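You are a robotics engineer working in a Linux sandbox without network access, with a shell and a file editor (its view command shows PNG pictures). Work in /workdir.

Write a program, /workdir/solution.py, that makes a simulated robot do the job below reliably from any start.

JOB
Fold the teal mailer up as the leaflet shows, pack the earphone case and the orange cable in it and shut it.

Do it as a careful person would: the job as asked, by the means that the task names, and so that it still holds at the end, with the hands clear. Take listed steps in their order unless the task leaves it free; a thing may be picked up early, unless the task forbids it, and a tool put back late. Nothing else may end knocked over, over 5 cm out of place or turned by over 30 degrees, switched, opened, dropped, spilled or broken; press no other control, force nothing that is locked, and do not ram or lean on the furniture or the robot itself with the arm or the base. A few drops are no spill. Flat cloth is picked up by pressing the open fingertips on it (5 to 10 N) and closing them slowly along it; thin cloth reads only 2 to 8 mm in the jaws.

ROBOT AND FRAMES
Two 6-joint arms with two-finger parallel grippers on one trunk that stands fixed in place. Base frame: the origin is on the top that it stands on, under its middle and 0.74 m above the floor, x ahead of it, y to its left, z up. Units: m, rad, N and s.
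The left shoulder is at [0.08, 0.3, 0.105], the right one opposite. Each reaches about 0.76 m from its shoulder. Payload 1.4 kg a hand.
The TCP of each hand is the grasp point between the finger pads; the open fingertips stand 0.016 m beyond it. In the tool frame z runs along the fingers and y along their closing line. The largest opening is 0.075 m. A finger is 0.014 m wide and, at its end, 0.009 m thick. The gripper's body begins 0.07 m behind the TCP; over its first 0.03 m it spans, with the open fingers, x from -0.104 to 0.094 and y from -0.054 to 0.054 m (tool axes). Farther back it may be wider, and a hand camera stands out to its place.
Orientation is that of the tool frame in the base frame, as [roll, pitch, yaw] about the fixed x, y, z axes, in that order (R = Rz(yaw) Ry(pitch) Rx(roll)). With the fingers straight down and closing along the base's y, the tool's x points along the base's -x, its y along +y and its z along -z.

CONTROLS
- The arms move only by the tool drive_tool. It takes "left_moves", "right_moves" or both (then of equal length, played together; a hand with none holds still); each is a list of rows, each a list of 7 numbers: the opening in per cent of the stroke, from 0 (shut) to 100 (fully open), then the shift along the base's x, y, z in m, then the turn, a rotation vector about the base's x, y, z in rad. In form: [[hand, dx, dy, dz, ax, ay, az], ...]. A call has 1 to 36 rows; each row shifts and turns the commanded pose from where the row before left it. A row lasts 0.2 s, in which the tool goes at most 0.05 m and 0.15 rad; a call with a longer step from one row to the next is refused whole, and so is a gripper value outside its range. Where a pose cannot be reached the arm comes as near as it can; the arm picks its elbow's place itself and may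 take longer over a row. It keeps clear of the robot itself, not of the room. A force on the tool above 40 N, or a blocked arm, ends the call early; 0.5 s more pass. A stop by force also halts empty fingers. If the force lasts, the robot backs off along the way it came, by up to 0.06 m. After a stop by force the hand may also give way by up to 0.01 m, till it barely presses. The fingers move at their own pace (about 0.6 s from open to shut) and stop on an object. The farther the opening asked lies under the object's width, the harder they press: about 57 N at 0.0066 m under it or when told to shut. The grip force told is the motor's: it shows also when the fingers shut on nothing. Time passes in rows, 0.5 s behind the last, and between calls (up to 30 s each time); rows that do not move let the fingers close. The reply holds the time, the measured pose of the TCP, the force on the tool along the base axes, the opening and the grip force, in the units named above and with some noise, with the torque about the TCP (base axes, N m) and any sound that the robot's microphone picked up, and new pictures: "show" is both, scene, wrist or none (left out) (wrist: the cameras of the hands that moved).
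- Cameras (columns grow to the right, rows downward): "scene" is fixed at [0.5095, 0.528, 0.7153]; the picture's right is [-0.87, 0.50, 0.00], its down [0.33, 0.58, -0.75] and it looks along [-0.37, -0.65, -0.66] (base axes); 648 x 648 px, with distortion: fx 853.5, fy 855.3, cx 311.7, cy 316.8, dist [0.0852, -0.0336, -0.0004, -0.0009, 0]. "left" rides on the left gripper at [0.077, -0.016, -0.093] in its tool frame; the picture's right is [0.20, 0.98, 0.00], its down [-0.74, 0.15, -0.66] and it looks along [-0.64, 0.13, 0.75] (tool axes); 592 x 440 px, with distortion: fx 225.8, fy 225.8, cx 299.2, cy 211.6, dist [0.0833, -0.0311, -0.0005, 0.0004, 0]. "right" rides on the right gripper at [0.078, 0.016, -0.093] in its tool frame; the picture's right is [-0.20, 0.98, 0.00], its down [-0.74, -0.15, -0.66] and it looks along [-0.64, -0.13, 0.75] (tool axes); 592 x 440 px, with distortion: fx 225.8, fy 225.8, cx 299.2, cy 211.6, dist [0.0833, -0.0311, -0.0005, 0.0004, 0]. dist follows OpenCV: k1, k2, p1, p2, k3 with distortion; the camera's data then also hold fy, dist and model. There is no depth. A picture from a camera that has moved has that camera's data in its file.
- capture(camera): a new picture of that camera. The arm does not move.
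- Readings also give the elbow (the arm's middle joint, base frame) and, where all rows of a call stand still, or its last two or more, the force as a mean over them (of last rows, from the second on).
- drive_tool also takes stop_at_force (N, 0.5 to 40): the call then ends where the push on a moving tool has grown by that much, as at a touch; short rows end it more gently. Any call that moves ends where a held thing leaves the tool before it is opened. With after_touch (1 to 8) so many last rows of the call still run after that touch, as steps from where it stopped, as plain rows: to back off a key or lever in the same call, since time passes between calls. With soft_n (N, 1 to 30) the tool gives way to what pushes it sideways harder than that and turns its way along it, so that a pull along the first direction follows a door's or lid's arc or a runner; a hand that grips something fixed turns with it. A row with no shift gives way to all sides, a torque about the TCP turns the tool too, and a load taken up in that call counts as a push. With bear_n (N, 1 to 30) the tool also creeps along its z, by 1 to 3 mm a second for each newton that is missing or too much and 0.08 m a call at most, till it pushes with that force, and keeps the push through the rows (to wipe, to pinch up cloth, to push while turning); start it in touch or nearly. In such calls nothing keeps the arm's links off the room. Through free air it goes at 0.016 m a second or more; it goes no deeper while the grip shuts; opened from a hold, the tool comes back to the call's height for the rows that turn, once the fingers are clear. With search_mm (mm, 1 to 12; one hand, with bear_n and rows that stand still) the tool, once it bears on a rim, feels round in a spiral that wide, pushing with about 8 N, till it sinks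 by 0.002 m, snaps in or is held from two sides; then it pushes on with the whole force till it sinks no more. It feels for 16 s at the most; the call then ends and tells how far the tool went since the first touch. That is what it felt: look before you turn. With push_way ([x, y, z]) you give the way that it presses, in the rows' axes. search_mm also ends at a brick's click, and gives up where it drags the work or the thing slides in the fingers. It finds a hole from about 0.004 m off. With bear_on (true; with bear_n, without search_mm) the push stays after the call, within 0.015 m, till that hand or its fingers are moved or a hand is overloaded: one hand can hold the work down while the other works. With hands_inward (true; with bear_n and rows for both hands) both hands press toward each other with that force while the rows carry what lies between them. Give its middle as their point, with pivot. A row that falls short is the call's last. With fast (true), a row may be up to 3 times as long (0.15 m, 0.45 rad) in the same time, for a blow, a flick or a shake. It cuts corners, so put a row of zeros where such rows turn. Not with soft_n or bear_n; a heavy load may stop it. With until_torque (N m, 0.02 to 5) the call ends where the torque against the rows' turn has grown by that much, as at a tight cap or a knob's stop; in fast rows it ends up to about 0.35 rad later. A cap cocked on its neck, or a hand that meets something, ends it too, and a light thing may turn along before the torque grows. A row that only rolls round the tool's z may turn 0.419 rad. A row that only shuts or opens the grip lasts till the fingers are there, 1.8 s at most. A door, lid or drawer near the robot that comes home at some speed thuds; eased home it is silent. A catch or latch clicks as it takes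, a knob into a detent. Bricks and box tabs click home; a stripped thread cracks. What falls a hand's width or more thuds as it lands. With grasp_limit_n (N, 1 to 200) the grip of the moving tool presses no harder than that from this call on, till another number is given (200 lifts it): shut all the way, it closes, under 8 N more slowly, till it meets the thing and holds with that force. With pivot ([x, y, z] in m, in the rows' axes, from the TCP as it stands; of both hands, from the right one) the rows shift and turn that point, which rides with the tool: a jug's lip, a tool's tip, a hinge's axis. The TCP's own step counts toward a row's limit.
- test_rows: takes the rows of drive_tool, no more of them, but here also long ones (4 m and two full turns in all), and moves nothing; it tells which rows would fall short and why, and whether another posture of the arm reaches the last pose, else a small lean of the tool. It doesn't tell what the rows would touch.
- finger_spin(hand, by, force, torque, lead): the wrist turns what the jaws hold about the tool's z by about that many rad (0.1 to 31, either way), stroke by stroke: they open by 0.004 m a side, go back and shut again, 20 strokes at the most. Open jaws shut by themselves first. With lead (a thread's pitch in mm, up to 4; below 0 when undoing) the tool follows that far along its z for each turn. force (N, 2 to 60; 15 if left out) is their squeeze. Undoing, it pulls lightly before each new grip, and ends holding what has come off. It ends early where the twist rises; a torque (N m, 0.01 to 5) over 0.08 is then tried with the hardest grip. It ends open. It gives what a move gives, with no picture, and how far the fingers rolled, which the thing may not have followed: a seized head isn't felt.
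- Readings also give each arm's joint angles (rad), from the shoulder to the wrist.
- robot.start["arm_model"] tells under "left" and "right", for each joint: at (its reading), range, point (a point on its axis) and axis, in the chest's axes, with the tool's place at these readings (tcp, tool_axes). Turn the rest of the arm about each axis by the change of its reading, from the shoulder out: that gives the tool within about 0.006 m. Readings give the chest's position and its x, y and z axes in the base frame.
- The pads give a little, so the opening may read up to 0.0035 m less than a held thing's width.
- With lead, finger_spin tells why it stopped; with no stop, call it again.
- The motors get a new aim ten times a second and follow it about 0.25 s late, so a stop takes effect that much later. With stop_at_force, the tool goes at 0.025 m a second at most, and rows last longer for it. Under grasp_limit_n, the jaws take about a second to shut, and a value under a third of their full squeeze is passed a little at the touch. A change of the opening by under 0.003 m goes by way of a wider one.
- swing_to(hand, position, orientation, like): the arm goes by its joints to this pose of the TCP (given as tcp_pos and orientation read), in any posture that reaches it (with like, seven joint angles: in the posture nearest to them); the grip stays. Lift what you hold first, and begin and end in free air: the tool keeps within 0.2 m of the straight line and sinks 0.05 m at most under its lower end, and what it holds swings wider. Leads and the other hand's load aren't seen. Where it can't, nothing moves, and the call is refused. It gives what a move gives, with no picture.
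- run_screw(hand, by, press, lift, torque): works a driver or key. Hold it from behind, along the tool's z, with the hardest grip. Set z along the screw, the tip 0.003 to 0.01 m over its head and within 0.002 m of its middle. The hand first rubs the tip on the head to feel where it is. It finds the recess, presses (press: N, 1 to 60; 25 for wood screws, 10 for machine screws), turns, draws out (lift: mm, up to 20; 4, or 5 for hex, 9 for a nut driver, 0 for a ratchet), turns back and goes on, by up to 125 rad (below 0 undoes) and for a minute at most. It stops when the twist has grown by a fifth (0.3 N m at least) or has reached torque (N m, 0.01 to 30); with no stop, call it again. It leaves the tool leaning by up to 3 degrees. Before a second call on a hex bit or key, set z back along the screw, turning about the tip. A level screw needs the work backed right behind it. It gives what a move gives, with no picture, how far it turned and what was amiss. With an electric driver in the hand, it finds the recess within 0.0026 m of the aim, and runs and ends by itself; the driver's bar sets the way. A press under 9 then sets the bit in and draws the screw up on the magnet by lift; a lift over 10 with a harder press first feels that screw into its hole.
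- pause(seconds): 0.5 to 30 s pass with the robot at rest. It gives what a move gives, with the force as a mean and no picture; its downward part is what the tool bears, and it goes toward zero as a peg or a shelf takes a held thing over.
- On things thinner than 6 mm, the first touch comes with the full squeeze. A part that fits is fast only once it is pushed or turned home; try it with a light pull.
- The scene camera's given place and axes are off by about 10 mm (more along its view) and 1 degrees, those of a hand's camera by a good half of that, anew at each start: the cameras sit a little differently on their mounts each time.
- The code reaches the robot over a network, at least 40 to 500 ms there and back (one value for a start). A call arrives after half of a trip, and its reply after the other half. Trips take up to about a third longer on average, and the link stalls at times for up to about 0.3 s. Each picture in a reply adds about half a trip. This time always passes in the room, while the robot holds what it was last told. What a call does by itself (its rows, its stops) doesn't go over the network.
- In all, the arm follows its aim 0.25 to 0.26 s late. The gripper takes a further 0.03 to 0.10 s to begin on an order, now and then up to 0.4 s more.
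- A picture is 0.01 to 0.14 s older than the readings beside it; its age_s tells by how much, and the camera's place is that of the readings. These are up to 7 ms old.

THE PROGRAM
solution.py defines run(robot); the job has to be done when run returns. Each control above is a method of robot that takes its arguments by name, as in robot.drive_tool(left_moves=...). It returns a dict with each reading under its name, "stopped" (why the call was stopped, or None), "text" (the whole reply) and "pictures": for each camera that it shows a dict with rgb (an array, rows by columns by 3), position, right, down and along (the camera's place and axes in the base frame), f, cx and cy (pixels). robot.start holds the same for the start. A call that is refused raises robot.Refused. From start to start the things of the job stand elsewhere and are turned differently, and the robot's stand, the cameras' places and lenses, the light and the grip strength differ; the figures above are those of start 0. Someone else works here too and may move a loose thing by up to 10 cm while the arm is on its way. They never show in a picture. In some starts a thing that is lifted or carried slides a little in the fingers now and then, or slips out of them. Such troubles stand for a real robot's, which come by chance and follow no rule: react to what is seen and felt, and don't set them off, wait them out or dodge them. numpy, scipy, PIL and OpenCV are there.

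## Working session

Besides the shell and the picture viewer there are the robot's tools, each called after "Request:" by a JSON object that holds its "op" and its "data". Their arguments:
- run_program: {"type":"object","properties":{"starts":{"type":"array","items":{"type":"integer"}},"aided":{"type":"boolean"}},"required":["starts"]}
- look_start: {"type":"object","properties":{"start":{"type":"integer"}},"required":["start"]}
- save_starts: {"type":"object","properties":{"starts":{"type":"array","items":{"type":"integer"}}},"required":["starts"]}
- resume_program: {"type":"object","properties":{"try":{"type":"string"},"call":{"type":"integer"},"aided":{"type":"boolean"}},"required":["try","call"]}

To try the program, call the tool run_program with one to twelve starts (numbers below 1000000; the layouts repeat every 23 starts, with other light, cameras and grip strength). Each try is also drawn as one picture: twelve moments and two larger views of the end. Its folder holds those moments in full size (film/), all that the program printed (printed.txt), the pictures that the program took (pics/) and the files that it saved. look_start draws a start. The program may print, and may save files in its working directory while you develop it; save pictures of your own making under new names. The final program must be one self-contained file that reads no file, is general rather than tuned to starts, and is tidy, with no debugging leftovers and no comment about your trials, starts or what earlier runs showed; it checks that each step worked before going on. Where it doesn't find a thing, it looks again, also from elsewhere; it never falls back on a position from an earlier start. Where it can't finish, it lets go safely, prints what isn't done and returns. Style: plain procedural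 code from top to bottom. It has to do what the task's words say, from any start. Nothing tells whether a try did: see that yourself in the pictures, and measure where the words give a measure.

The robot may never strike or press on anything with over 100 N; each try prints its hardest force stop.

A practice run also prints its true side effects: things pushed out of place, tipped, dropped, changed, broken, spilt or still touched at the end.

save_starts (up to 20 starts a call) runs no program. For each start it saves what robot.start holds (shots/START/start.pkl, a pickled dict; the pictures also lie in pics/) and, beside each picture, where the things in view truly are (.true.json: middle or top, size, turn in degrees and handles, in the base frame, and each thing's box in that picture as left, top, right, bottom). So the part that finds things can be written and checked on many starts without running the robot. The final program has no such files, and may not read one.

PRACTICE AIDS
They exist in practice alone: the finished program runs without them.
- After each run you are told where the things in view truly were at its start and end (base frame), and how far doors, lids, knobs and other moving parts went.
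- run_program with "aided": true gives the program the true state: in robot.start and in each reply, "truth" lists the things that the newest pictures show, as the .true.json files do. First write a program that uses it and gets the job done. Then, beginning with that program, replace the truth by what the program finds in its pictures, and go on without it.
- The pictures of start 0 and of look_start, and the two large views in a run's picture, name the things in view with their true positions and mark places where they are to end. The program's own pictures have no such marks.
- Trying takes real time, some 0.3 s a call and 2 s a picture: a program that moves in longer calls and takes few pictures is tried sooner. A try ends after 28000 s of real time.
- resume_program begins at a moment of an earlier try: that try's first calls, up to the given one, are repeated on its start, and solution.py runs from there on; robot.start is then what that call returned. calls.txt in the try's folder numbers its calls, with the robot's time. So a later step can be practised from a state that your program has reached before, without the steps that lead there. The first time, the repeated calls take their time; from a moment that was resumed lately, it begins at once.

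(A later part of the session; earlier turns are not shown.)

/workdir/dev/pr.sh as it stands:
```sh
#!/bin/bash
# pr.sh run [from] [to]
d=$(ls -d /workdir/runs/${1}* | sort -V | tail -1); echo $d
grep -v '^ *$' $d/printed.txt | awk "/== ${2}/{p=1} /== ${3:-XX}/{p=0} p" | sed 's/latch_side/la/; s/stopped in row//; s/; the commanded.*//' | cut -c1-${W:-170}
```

```bash
cd /workdir; sed -n 420,570p src/d_steps.py; cat src/y_run.py
```

```text
        fold_front_ear(s)
    if s < 0:
        nudge_back(s)
    release_front(-s)
    move(both(watch))
    look(side=s, back=85, back_ear=95, front_ear=95)
    require(min(angle('back_ear', s), angle('front_ear', s)) >= 80, 'an ear still stands out')


# ---------------------------------------------------------------- the side walls

def flatten_wing(s):
    """Push the lid's wing back out of the side flap's way, while the other hand holds the front wall."""
    def fold(degrees, off, force=0):
        point, way = on('wing', -176, 118, -CARD - off, back=angle('back'), lid=angle('lid'), wing=degrees)
        return sideways(s, point, 0, push=-force * way)

    bent = angle('wing', s)
    move(sideways(s, (-5, 165, 130), 0), slow(fold(bent, 24), 25), slow(fold(0, 8, 1), 8), slow(fold(-14, 6, 2), 8))
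    wait(1)
    move(slow(fold(0, 24), 15), sideways(s, (-5, 185, 125), 0), at(s, (0, 220, 100), lean(95, 48, -35)))


def raise_side(s):
    """Tip the mailer to get a finger under the side flap, stand its outer wall up and bend the rest inward."""
    def finger(v, z):
        return at(s, (12, v, z), lean(90, 58, 0))

    def tipped(degrees):
        rotation = turn(X, -degrees)
        return at(-s, rotation @ [57.5, S['hold'] - 94.5, 22] + 94.5 * Y, rotation @ lean(82, 37, -90))

    def lift(outer, bend, arm, off, tilt, pitch, force, width=0):
        point, way = on('inner', 0, 163.2 + arm, off, outer=outer, top=0.6 * bend, inner=0.4 * bend)
        return along_wall(s, point, tilt, pitch, width, push=way * force)

    carry((min(320, S['edge'] - 35), 18 * s, 0), lambda: front_grip(-s) | at(s, (0, 220, 100), lean(95, 48, -35)))
    look()
    if angle('wing', s) > 5:
        flatten_wing(s)
        look(side=s, wing=-3)
    move(finger(245, 50), lasting(slow(finger(245, 15) | tipped(10), 12), 8), slow(finger(200, 15), 12))
    move(lasting(front_grip(-s), 5), front_grip(-s, force=14), speed=8)
    move(lift(25, 6, 34, 16, 58, 5, 0), lift(45, 8, 32, 10, 58, 10, 1), lift(65, 10, 34, 7, 60, 14, 1), speed=12)
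    carry(latching_place(s), lambda: lift(65, 10, 34, 7, 60, 14, 1) | front_grip(-s), 8)
    look(side=s, outer=62, top=5, inner=5)
    require(angle('outer', s) > 40, 'the side flap has not come up')
    move(front_grip(-s, force=14) | lift(70, 10, 37, 6, 60, 20, 1), lasting(lift(75, 10, 39, 5, 60, 22, 1, OPEN), 4),
         lift(90, 14, 42, 3, 60, 24, 1.5, OPEN), speed=12)
    move(curl(s, 35, 25, 56, 25, (0, -2, -1), gap=72), curl(s, 55, 42, 48, 26, (0, -2, -2), slack=2),
         curl(s, 72, 55, 40, 28, (0, -1, -3)), speed=12)


def gather_side(s):
    """Stand a side wall up again that has sprung half open."""
    def jaws(v, z):
        return along_wall(s, (-4, v, z), 33, 28, OPEN)

    carry(latching_place(s), lambda: front_grip(-s) | jaws(110, 120), 8)
    look()
    move(jaws(92, 86) | front_grip(-s, force=14), jaws(60, 88), jaws(33, 84), speed=12)


def latching_place(s):
    return min(297, S['edge'] - 50), 25 * s, 12 * s


def curl(s, bend, top, tilt, pitch, push, arm=42, u=-4, gap=None, slack=0):
    """The inner pad bends the inner wall, in all by bend, while the outer pad backs the outer wall."""
    point = on('inner', u, 163.2 + arm, outer=90, top=top, inner=bend - top)[0]
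    across, slant = 94.8 + slack - point[1], np.radians(tilt)
    if gap is None:
        gap = across / np.cos(slant) if tilt > 0 else across * np.cos(slant) - (65 - point[2]) * np.sin(slant)
    return lasting(along_wall(s, point, tilt, pitch, min(gap, OPEN), push=push), 2)


def latch_side(s):
    """Roll the inner wall down over the ears and squeeze it against the outer one."""
    def clamp(u, width, force, tilt=-5):
        return along_wall(s, (u, 82 - 0.5 * (tilt + 5), 31), tilt, 20, 14, width, -force * turn(Y, 18) @ Z)

    clicks = S['clicks']
    move(curl(s, 87, 63, 33, 28, (0, -1, -3), u=-6), speed=12)
    release_front(-s)
    move(watch(-s))
    look(side=s, outer=90, top=68, inner=22)
    move(curl(s, 98, 72, 24, 27, (0, 0, -3), 42, -8), curl(s, 112, 88, 14, 25, (0, 0, -3), 40, -11),
         curl(s, 125, 95, 7, 23, (0, 0, -4), 38, -13), curl(s, 140, 100, 2, 21, (0, 0, -4), 37, -14))
    for u in (-15, -19, -23):
        move(curl(s, 152, 100, -2, 20, (0, 0, -4), 36, u), curl(s, 160, 100, -5, 20, (0, 0, -4), 35, u))
        move(*[clamp(u, width, 4) for width in (19, 14, 8, 0, 0, 0)])
        if read_width(s) < 11.5:
            move(lasting(clamp(u, 0, 10, -13), 4))
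            move(lasting(clamp(u, 0, 14, -22), 4))
            if S['clicks'] == clicks:
                move(lasting(clamp(u, 0, 20, -12), 5), grasp_limit_n=15)
            move(lasting(clamp(u, 0, 2), 4))
            break
    pose = fingertips(s)
    away = mailer_frame(S['place'])[:3, :3]
    move(lasting(goal(s, pose[:3, 3], pose[:3, :3], 38), 3),
         goal(s, pose[:3, 3] + away @ [14, 5 * s, 45], turn(away[:, 0], -10 * s) @ pose[:3, :3], 38), speed=15,
         grasp_limit_n=200)
    move(watch(s))
    look(side=s, outer=90, top=78, inner=101, back_ear=90, front_ear=90)


def press_side(s, clicked):
    """Press on the side wall's top till its tabs have clicked into their slots."""
    def on_top(u, z, force=0):
        return along_wall(s, (u, 87, z), 0, 17, 0, push=(0, 0, -force))

    for n, (u, force) in enumerate(((0, 16), (0, 23), (20, 23), (-12, 23))):
        if n and clicked():
            break
        move(lasting(on_top(u, 80), 4), slow(on_top(u, 68), 10), slow(on_top(u, 66, force), 8))
        low = fingertips(s)[2, 3] < 54
        move(slow(on_top(u, 70), 15), on_top(u, 80))
        require(not low, 'the side wall does not stand')
    move(along_wall(s, (15, 95, 85), 10, 12, 0), watch(s))


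def roll_side(s):
    clicks = S.setdefault(('clicks before', s), S['clicks'])
    grip_front(-s)
    if angle('outer', s) < 35:
        raise_side(s)
    else:
        gather_side(s)
    latch_side(s)
    press_side(s, lambda: S['clicks'] >= clicks + 2)
    require(S['clicks'] > clicks, "the side wall's tabs have not clicked")
    for name, degrees in (('outer', 90), ('top', 84), ('inner', 95), ('back ear', 90), ('front ear', 90)):
        S['angles'][index(name, s)] = degrees
    S['latched'].add(s)
    look()


def centre():
    grip_front(1)
    carry((min(305, S['edge'] - 50), 0, 0), lambda: front_grip(1) | watch(-1))
    release_front(1)
    move(both(watch))
    look()


# ---------------------------------------------------------------- the job

JOB = [('finding the mailer', find_blank),
       ('clearing the way', park_case),
       ("laying the mailer at the table's edge", calibrate_at_edge),
       ('raising the back wall', raise_back),
       ('raising the front wall', raise_front),
       ('setting the back wall upright', set_back),
       ('folding in the left ears', fold_ears, 1),
       ('folding in the right ears', fold_ears, -1),
       ('rolling the left wall', roll_side, 1),
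       ('rolling the right wall', roll_side, -1),
       ('squaring the box', centre),
       ('packing the earphone case', pack, 'earphone case', 13, 32),
       ('packing the orange cable', pack, 'orange cable', -26, 14),
       ('shutting the lid', close_lid)]


def regroup():
    """After a setback: take the hands away and see afresh how things stand."""
    withdraw()
    S['views'] = take(1, -1, 0)
    if 'edge' in S:
        survey(S['views'])
        if S['edge'] - S['place'][0] < 100:
            move(both(watch))
            look()


def attempt(words, step, *arguments):
    """Whether the step works out within a few tries."""
    for setbacks in range(4):
        try:
            if setbacks:
                regroup()
            step(*arguments)
            return True
        except Trouble as trouble:
            print(f'Trouble in {words}: {trouble}')
    return False


def run(robot):
    begin(robot)
    for number, step in enumerate(JOB):
        if not attempt(*step):
            with suppress(Trouble):
                withdraw()
            print('Not done:', ', '.join(words for words, *_ in JOB[number:]))
            return
    move(both(aside))
    print('The mailer is folded, packed and shut.')
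```

```bash
cd /workdir; cat src/e_close.py; cat src/c_find.py
```

```text
# ---------------------------------------------------------------- packing

def overshoot(thing, seen):
    """How far the thing reaches out of the space that the wings and the tuck flap leave in the box."""
    corners = (CUBE * SIZES[thing] / 2) @ turn(Z, seen[2]).T + [*seen[:2], 0]
    return (np.abs(in_mailer(corners)[:, :2] - [-4, 0]) - [54, 79]).max()


def in_box(s, u, v, share, z, width=0):
    """The hand on its way down to (u, v); toward the back wall it leans, to keep off the lid."""
    return at(s, (4 + share * (u - 4), v, z), turn(Y, share * np.interp(u, (-26, 13), (13, -2))) @ lean(90, 0, -90), width)


def lower(s, u, v, width):
    move(in_box(s, u, v, 0.5, 50, width), in_box(s, u, v, 0.85, 28, width), slow(in_box(s, u, v, 1, 6, width), 8), speed=15)


def lift_out(s, u, v, width, grip):
    move(lasting(in_box(s, u, v, 1, 6, width), 5), in_box(s, u, v, 0.85, 30, width), in_box(s, u, v, 0.5, 50, width),
         in_box(s, u, v, 0.2, 90, width), speed=15, grasp_limit_n=grip)


def fetch(thing, seen):
    """Bring the thing from the table to over the box; returns the hand that has it."""
    s = 1 if seen[1] > S['place'][1] else -1
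    move(aside(-s), aside(s))
    seen, _, rotation = pick_up(thing, s, [(0, -50 * s)])
    try:
        move(at(s, (0, 250, 75), lean(90, 0, -80)) | watch(-s), speed=30)
        look()
        check_hold(thing, s)
        move(at(s, (4, 190, 90), lean(90, 0, -90)) | aside(-s), peer(s, 0), speed=30)
    except Trouble:
        if holds(thing, s):
            move(at(s, (0, 250, 90), lean(90, 0, -80)), speed=20)
            put_down(s, seen, rotation)
        raise
    return s


def pack(thing, u, v):
    """Lay the thing on the mailer's bottom, its length along v."""
    S['views'] = []
    seen = find(thing)
    if overshoot(thing, seen) > 25:
        s = fetch(thing, seen)
    else:
        s, (u_now, v_now, _) = 1, in_mailer([*seen[:2], 0])
        move(watch(s), peer(s))
        if overshoot(thing, seen) < 0:
            return move(watch(s))
        lower(s, np.clip(u_now, -30, 22), np.clip(v_now, 0, 35), 50)
        lift_out(s, np.clip(u_now, -30, 22), np.clip(v_now, 0, 35), 0, 30)
    check_hold(thing, s)
    width = read_width(s) + 8
    move(in_box(s, u, v, 0.2, 90))
    lower(s, u, v, 0)
    lift_out(s, u, v, width, 200)
    move(peer(s))
    S['views'] = take(s)
    seen = spot(thing, S['views'])
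    move(both(watch))
    look()
    require(seen is not None and overshoot(thing, seen) < 4, f'the {thing} does not lie well in the box')


# ---------------------------------------------------------------- the lid

def on_lid(up, v, off=-1.5, lid=0):
    return on('lid', -119.2 - up, v, off, back=88, lid=lid)[0]


def crease(moment, degrees, arm):
    """The force that bends a fresh crease, which yields at this moment (N m)."""
    return 1000 * moment * np.interp(degrees, (-5, 12, 45, 90, 150), (0, 0.9, 1, 1.2, 1.5)) / arm


def lid_grip(s, push=(0, 0, 0), width=0, v=62, up=42):
    return sideways(s, on_lid(up, v), width, push=push)


def wing_grip(s, push=(0, 0, 0), width=0):
    return sideways(s, on_lid(44, 58, -3), width, tilt=70, push=push)


def holding(s, push=(0, 0, 0)):
    """A step in which the shut hand stays where it is and pushes."""
    return {s: (S['goal'][s][0], 0, mailer_frame(S['place'])[:3, :3] @ push)}


def grip_lid(s):
    move(lid_grip(s, width=OPEN, v=165, up=75), slow(lid_grip(s, width=OPEN), 20),
         *shutting(lambda width: lid_grip(s, width=width)))
    require(read_width(s) > 1.2, 'the lid is not in the jaws')


def release_lid(s):
    move(*[lid_grip(s, width=width) for width in (8, 16, 26, 40)], lid_grip(s, width=40, v=165, up=75))


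def fold_wing(s, hold):
    """Fold the wing onto the lid and pinch it there, while the other hand holds the lid."""
    def fold(degrees, arm=38, up=54, off=3, load=1):
        point, way = on('wing', -119.2 - up, 82 + arm, off, back=88, wing=degrees)
        push = way * crease(0.09, degrees, arm) * load
        point = point + (6 * push[0] - 1.5 * push[1]) * X
        thick = np.interp(degrees, (70, 110), (9, 0))
        width = np.clip(point[0] - thick - on_lid(up, 0, 0)[0] + min(22, (150 - degrees) * 0.6), 0, OPEN)
        return (sideways(s, point, width, width / 2 + thick, 0, np.interp(degrees, (75, 135), (61, 70)), push=push)
                | hold(-s, push * [-1, 1, 0]))

    move(sideways(s, (-85, 170, 130), 0, 9), fold(-20, off=10))
    move(fold(0), fold(12), fold(30), speed=10)
    for step in (fold(50), fold(70), fold(90), fold(110, 36, 52), fold(130, 33, 49, load=0.4)):
        move(step, speed=10)
    move(*[wing_grip(s, width=width) | hold(-s) for width in (24, 16, 11, 7, 4, 0, 0)], speed=12)


def release_wing(s):
    def behind(width, v, up=42):
        return sideways(s, on_lid(up, v, 0), width, 2 - width / 2, 0, np.interp(v, (60, 110), (70, 60)))

    move(behind(12, 58), behind(25, 61), behind(40, 67), behind(52, 80), behind(55, 105, 48), behind(55, 160, 75), speed=20)


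def break_tuck(s):
    """Push the tuck flap over once, while the other hand holds the lid."""
    def fold(degrees):
        point, way = on('tuck', -269, 5, np.interp(degrees, (0, 90), (1, 6)), back=88, lid=2, tuck=degrees)
        push = way * crease(0.22, degrees, 40)
        return sideways(s, point + push[0] * X, 0, 9, -10, push=push) | holding(-s, push * [-1, 0, 0])

    take_stock(-s)
    rest = holding(-s)
    move(sideways(s, (-82, 160, 200), 0, 9, -10), sideways(s, (-82, 5, 213), 0, 9, -10))
    insist(*map(fold, range(0, 101, 10)), until=lambda: fingertips(s)[2, 3] < 192)
    move(sideways(s, (-45, 10, 205), 0, 9, -10) | rest, sideways(s, (-50, 30, 235), 0, 9, -10), speed=12)
    move(sideways(s, (-40, 170, 200), OPEN), profile(s))
    look(tuck=48)


def corner(s, lid, tuck, push, slack=0):
    """The front pad's edge lies on the tuck flap and the rear pad's, but for the slack, on the lid."""
    front = on('tuck', -263, 5, back=88, lid=lid, tuck=tuck)[0]
    behind, inward = on('lid', -195, 5, back=88, lid=lid)
    across, _, up = turn(Y, lid - 36).T
    width = min(OPEN, (front - behind) @ inward / (across @ inward) + slack)
    return sideways(s, front + 6 * up, width, width / 2, lid - 36, push=push)


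def take_corner(s):
    """Press the tuck flap down until the jaws have the lid's corner between them."""
    def fold(degrees, slack=18):
        return corner(s, 2, degrees, -Z * np.interp(degrees, (45, 100), (0, 5)), slack)

    move(sideways(s, (-40, 170, 200), 60, 30, -20), sideways(s, (-48, 30, 235), 60, 30, -34), fold(25))
    insist(*map(fold, (45, 60, 72, 84, 95, 101)))
    move(lasting(corner(s, 2, 102, -6 * Z, 8), 2), lasting(corner(s, 2, 102, -6 * Z), 3))
    release_wing(-s)
    move(lasting(corner(s, 2, 114, -6 * Z), 4) | profile(-s))
    look(tuck=112, wing=103, lid=8)
    require(angle('tuck') > 98, 'the tuck flap is not held in')
    require(min(angle('wing', 1), angle('wing', -1)) > 80, 'a wing of the lid stands out')


def profile(s):
    """A pose from which the hand's camera sees the lid and its tuck flap edge on."""
    return sideways(s, (0, 170, 150), OPEN, tilt=55)


def shut_lid(s):
    """Swing the lid down with the tuck flap held in, bearing down on it so that the box stays put."""
    def swing(lid):
        forward, _, outward = turn(Y, lid - 2).T
        return lasting(corner(s, lid, 114, forward - np.interp(lid, (15, 45, 70), (5.5, 3, 2)) * outward), 2)

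    def press(lid, up, width, roll, force):
        return sideways(s, on_lid(up, 5, 4, lid), width, -width / 2 - 2, roll, push=(0, 0, -force))

    for lid in (8, 16, 26, 36, 46, 54, 62, 69, 76):
        move(swing(lid), speed=12)
    look(lid=76, tuck=100)
    move(lasting(press(77, 76, 52, 25, 3), 4))
    move(lasting(press(80, 70, 56, 5, 3), 3), lasting(press(85, 66, 58, -8, 4), 3))
    move(press(92, 64, 60, -15, 8), speed=8)
    wait(8)
    move(slow(sideways(s, (7, 5, 78), 60, -32, -15), 10), sideways(s, (20, 12, 150), 60, -32, tilt=50))
    move(both(watch))
    look(lid=94, tuck=86)
    require(angle('lid') > 84, 'the lid is not down')
    require(angle('tuck') > 68 and min(angle('wing', 1), angle('wing', -1)) > 85, 'a flap of the lid sticks out')


def hold_lid():
    require(angle('lid') < 25, 'the lid does not stand open')
    grip_lid(-1)
    carry((min(305, S['edge'] - 50), 0, 0), lambda: lid_grip(-1) | profile(1))
    look()


def fold_wings():
    fold_wing(1, lid_grip)
    release_lid(-1)
    fold_wing(-1, wing_grip)
    release_wing(1)
    move(profile(1))
    S['angles'][index('wing', -1)] = 170
    look(side=1, wing=100)
    require(angle('wing') > 75, "the lid's wing stands out")


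def bend_tuck():
    for _ in range(4):
        if angle('tuck') > 35:
            return
        break_tuck(1)
    raise Trouble('the tuck flap does not bend')


def close_lid():
    hold_lid()
    fold_wings()
    bend_tuck()
    take_corner(1)
    shut_lid(1)


def judge(views, starts, doubt):
    """Fit the mailer to the views; returns how well they agree with it then, up to 1."""
    covered = match(views, starts, doubt)
    return min(covered, fit(views, doubt, (12, 8, 5, 4, 4)))


def survey(views):
    """Seek the mailer all round its last place, with every crease in doubt that is not latched."""
    doubt = np.array([1. if s in S['latched'] and name != 'wing' else 15 for name, s in KEYS])
    doubt[0] = 0
    last = np.r_[S['place'], S['angles']]
    search(views, S['place'], (110, 110, 30), (10, 10, 6))
    require(judge(views, [last, np.r_[S['place'], S['angles']]], doubt) > 0.45, 'the mailer is not seen lying as it should')


def interpret(views, side, expected):
    before = np.r_[S['place'], S['angles']]
    doubt = np.array([15. if name == 'wing' else 3 for name, _ in KEYS])
    doubt[0] = 0
    for name, degrees in expected.items():
        for s in [side] if side else [1, -1]:
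            S['angles'][index(name, s)], doubt[index(name, s)] = degrees, 15
    after = np.r_[S['place'], S['angles']]
    if judge(views, [after, (before + after) / 2, before] if expected else [after], doubt) < 0.62:
        S.update(place=after[:3], angles=after[3:])
        survey(views)


def look(side=0, **expected):
    """Look at the mailer from where the hands are. The creases named have been worked on and
    should stand at about these angles."""
    S['views'] = take(1, -1, 0)
    interpret(S['views'], side, expected)


def angle(name, s=1):
    return S['angles'][index(name, s)]


# ---------------------------------------------------------------- the table and the loose things

TABLE = np.moveaxis(np.mgrid[-60:480:2., -700:600:2.], 0, -1)
SIZES = {'earphone case': (62, 46, 20), 'orange cable': (102, 29, 19)}


def from_above(view, image, z, outside=0):
    """The image as a map of the level plane at height z."""
    pixels, depths = project(view, camera(view)[0], np.dstack([TABLE, np.full(TABLE.shape[:2], z)]))
    return np.where(depths > 20, pick(image.astype(np.float32), pixels, outside), outside)


def table_edge(views):
    """The x at which the table's pale top meets the red strip along its front."""
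    places = []
    for view in views:
        red, green, blue = view['rgb']
        strip = from_above(view, (red > 1.55 * green) & (view['hidden'] == 0), 0) > 0.5
        top = from_above(view, (np.abs(np.log(red / green)) < 0.25) & (green > 70) & (view['hidden'] == 0), 0) > 0.5
        meets = top[:-12] & top[3:-9] & ~strip[5:-7] & strip[6:-6] & strip[9:-3] & (np.abs(TABLE[6:-6, :, 1]) < 300)
        places += list(TABLE[6:-6][meets][:, 0] - 1)
    places = [x for x in places if x > 220]
    require(len(places) > 30, "the table's front edge is not in sight")
    return np.median(places)


def spot(thing, views):
    """(x, y, yaw, share in sight) of the thing in the view that shows most of it, or None."""
    length, width, height = SIZES[thing]
    best = None
    for view in views:
        red, green, blue = view['rgb']
        warm, yellow = np.log(red / green), np.log(green / blue)
        if thing == 'earphone case':
            coloured = (yellow < -0.22) & (warm > 0.02) & (warm - yellow > 0.42)
        else:
            coloured = (warm > 0.33) & (yellow > 0.45) & (yellow > 0.7 * warm)
        layers = [cv2.morphologyEx(np.uint8(from_above(view, coloured, z) > 0.5), cv2.MORPH_CLOSE, np.ones((6, 6)))
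                  for z in (0.3 * height, 0.75 * height)]
        ground = cv2.morphologyEx(layers[0] & layers[1] & (TABLE[..., 0] < S['edge']), cv2.MORPH_OPEN, np.ones((3, 3)))
        count, labels = cv2.connectedComponents(ground)
        for label in range(1, count):
            cells = TABLE[labels == label]
            (x, y), (a, b), yaw = cv2.minAreaRect(cells.astype(np.float32))
            a, b, yaw = (a, b, yaw) if a > b else (b, a, yaw + 90)
            share = 4 * len(cells) / (length * width)
            worth = min(share, 0.7) - 0.1 * (view['side'] == 0) - np.hypot(*(view['camera'][:2, 3] - (x, y))) / 5000
            if share > 0.1 and a < 1.4 * length and b < width + 22 and (best is None or worth > best[0]):
                best = worth, np.array([x, y, yaw, share])
```

```bash
cd /workdir; cat dev/mk.py; ls dev; cat dev/pl.sh dev/ed.py; cat dev/dry.py
```

```text
#!/usr/bin/env python3
"""mk.py [truth] [last=stage] [from=run:stage] [skip=a,b]"""
import sys,glob,pickle,base64,zlib
A=dict((a.split('=')+[1])[:2] for a in sys.argv[1:])
src=''.join(open(f).read() for f in sorted(glob.glob('/workdir/src/[a-y]_*.py')))+open('/workdir/dev/truth.py').read()+open('/workdir/dev/shim.py').read()
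res=None
if 'exp' in A: src+=open('/workdir/dev/'+A['exp']+'.py').read()
if 'from' in A:
    r,st=A['from'].split(':'); blobs=[]
    for d in sum((sorted(glob.glob(f'/workdir/runs/{x}*')) for x in r.split(',')),[]):
        s=pickle.load(open(d+'/snaps.pkl','rb'))
        if st in s: blobs.append(s[st]); print(d.split('/')[-1],s[st][2],end='; ')
    res=base64.b64encode(zlib.compress(pickle.dumps(blobs))).decode()
src+=f"\nTRUTH={'truth' in A}\nLAST={A.get('last')!r}\nSKIP={A.get('skip','').split(',')!r}\nPICS={A.get('pics','').split(',')!r}\nRESUME={res!r}\n"
compile(src,'solution.py','exec'); open('/workdir/solution.py','w').write(src); print('built',src.count('\n'))
chk.py
col.pkl
col2.pkl
crop.py
dry.py
e1.py
e2.py
e3.py
e4.py
e5.py
e6.py
e7.py
e8.py
e9.py
ed.py
ev.py
fitcol.py
fitcol2.py
fitcol3.py
geo.py
geo0.py
lib.py
m.py
mk.py
mk.sh
off.py
p1.py
p10.py
p2.py
p3.py
p4.py
p5.py
p6.py
p7.py
p8.py
p9.py
pl.sh
pr.sh
rect.py
sheet.py
shim.py
spheres.pkl
tl.py
top.py
truth.py
v0.py
x1.py
#!/bin/bash
/workdir/dev/pr.sh "$@" | sed -E 's/ (C[lr]|E[BF][lr]|I[lr]|O[lr])=[0-9]+//g'
"""exec me; then f('d'); rep(a,b); saved at once"""
import glob
def f(x):
    global P,T
    P=x if '/' in x else glob.glob(f'/workdir/src/{x}_*.py')[0]; T=open(P).read()
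def rep(a,b,n=1):
    global T
    assert T.count(a)>=1,('missing',a)
    assert n is None or T.count(a)==n,('count',T.count(a),a)
    T=T.replace(a,b); open(P,'w').write(T)
def between(a,b,new):
    global T
    i=T.index(a); j=T.index(b,i+1) if b else len(T); T=T[:i]+new+T[j:]; open(P,'w').write(T)
"""kinematic dry run of the stages from a snapshot: dry.py run stage [last]"""
exec(open('/workdir/dev/off.py').read())
snaps=pickle.load(open(run_dir(sys.argv[1])+'/snaps.pkl','rb')); L=load(sys.argv[1])
name,st,n,_,_=snaps[sys.argv[2]]; S['clicks']=0; S.update(st)
l=[x for x in L if x['n']<=n][-1]
class Fake:
    def __init__(o): o.r=dict(l['reply'],text='',stopped=None,heard='click'); o.tcp={s:S['sent'][s].copy() for s in (1,-1)}; o.t=0
    def drive_tool(o,left_moves=None,right_moves=None,**k):
        for s,rows in ((1,left_moves),(-1,right_moves)):
            for r in rows or []:
                T=o.tcp[s]; o.tcp[s]=frame(Rotation.from_rotvec(r[4:]).as_matrix()@T[:3,:3],T[:3,3]+1000*np.array(r[1:4]))
            if rows:
                q=S['posture'][s]-joint_errors(s); o.r[NAME[s]+'_joint angles']=[q[0],q[1],0,*q[2:]]; o.r[NAME[s]+'_gripper_width']=max(rows[-1][0]*0.00075,0.009)+0.02*(rows[-1][0]==0 and 'grasp_limit_n' in k)
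                o.r[NAME[s]+'_tcp_pos']=o.tcp[s][:3,3]/1000; o.r[NAME[s]+'_orientation']=Rotation.from_matrix(o.tcp[s][:3,:3]).as_euler('xyz')
                tips=forward(s,S['posture'][s])[0]; g=S['goal'][s][0]; e=np.linalg.norm(tips[:3,3]-g[:3,3]); a=np.degrees(np.linalg.norm(turn_between(tips,g)))
                if e>1 or a>2: print('  short',NAME[s],sys._getframe(3).f_code.co_name,sys._getframe(3).f_lineno-sys._getframe(3).f_code.co_firstlineno,round(e),round(a),np.degrees(q).round())
        o.t+=0.2*len(left_moves or right_moves)+0.8
        return dict(o.r)
    def pause(o,seconds): o.t+=seconds; return dict(o.r)
    def capture(o,camera): return {'pictures':{NAME[s]:{**p,'rgb':cv2.imdecode(p['rgb'],-1)} for s,p in l['raw']}}
    def test_rows(o,**k): return {'text':'every row is in reach'}
S['robot']=Fake(); S['reply']=S['robot'].r; S['views']=[]
Fake.Refused=KeyError; S.setdefault('latched',set())
def look(side=0,**k):
    for n,d in k.items():
        for s in [side] if side else [1,-1]: S['angles'][index(n,s)]=d
def holds(*a): return True
def require(c,w):
    if not c: print('  require',w)
def spot(t,v): return np.array({'earphone case':(232,295,100,.8),'orange cable':(200,-420,70,.8)}[t],float)
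names='find park edge back front setback earsL earsR sideL sideR centre case cable lid end'.split()
for name,(w,stage,*a) in list(zip(names,JOB))[names.index(sys.argv[2]):]:
    print('==',name,round(S['robot'].t)); stage(*a)
    if name=='sideR': grip_front(1); gather_side(-1); latch_side(-1); withdraw()
print('ok',round(S['robot'].t))
```

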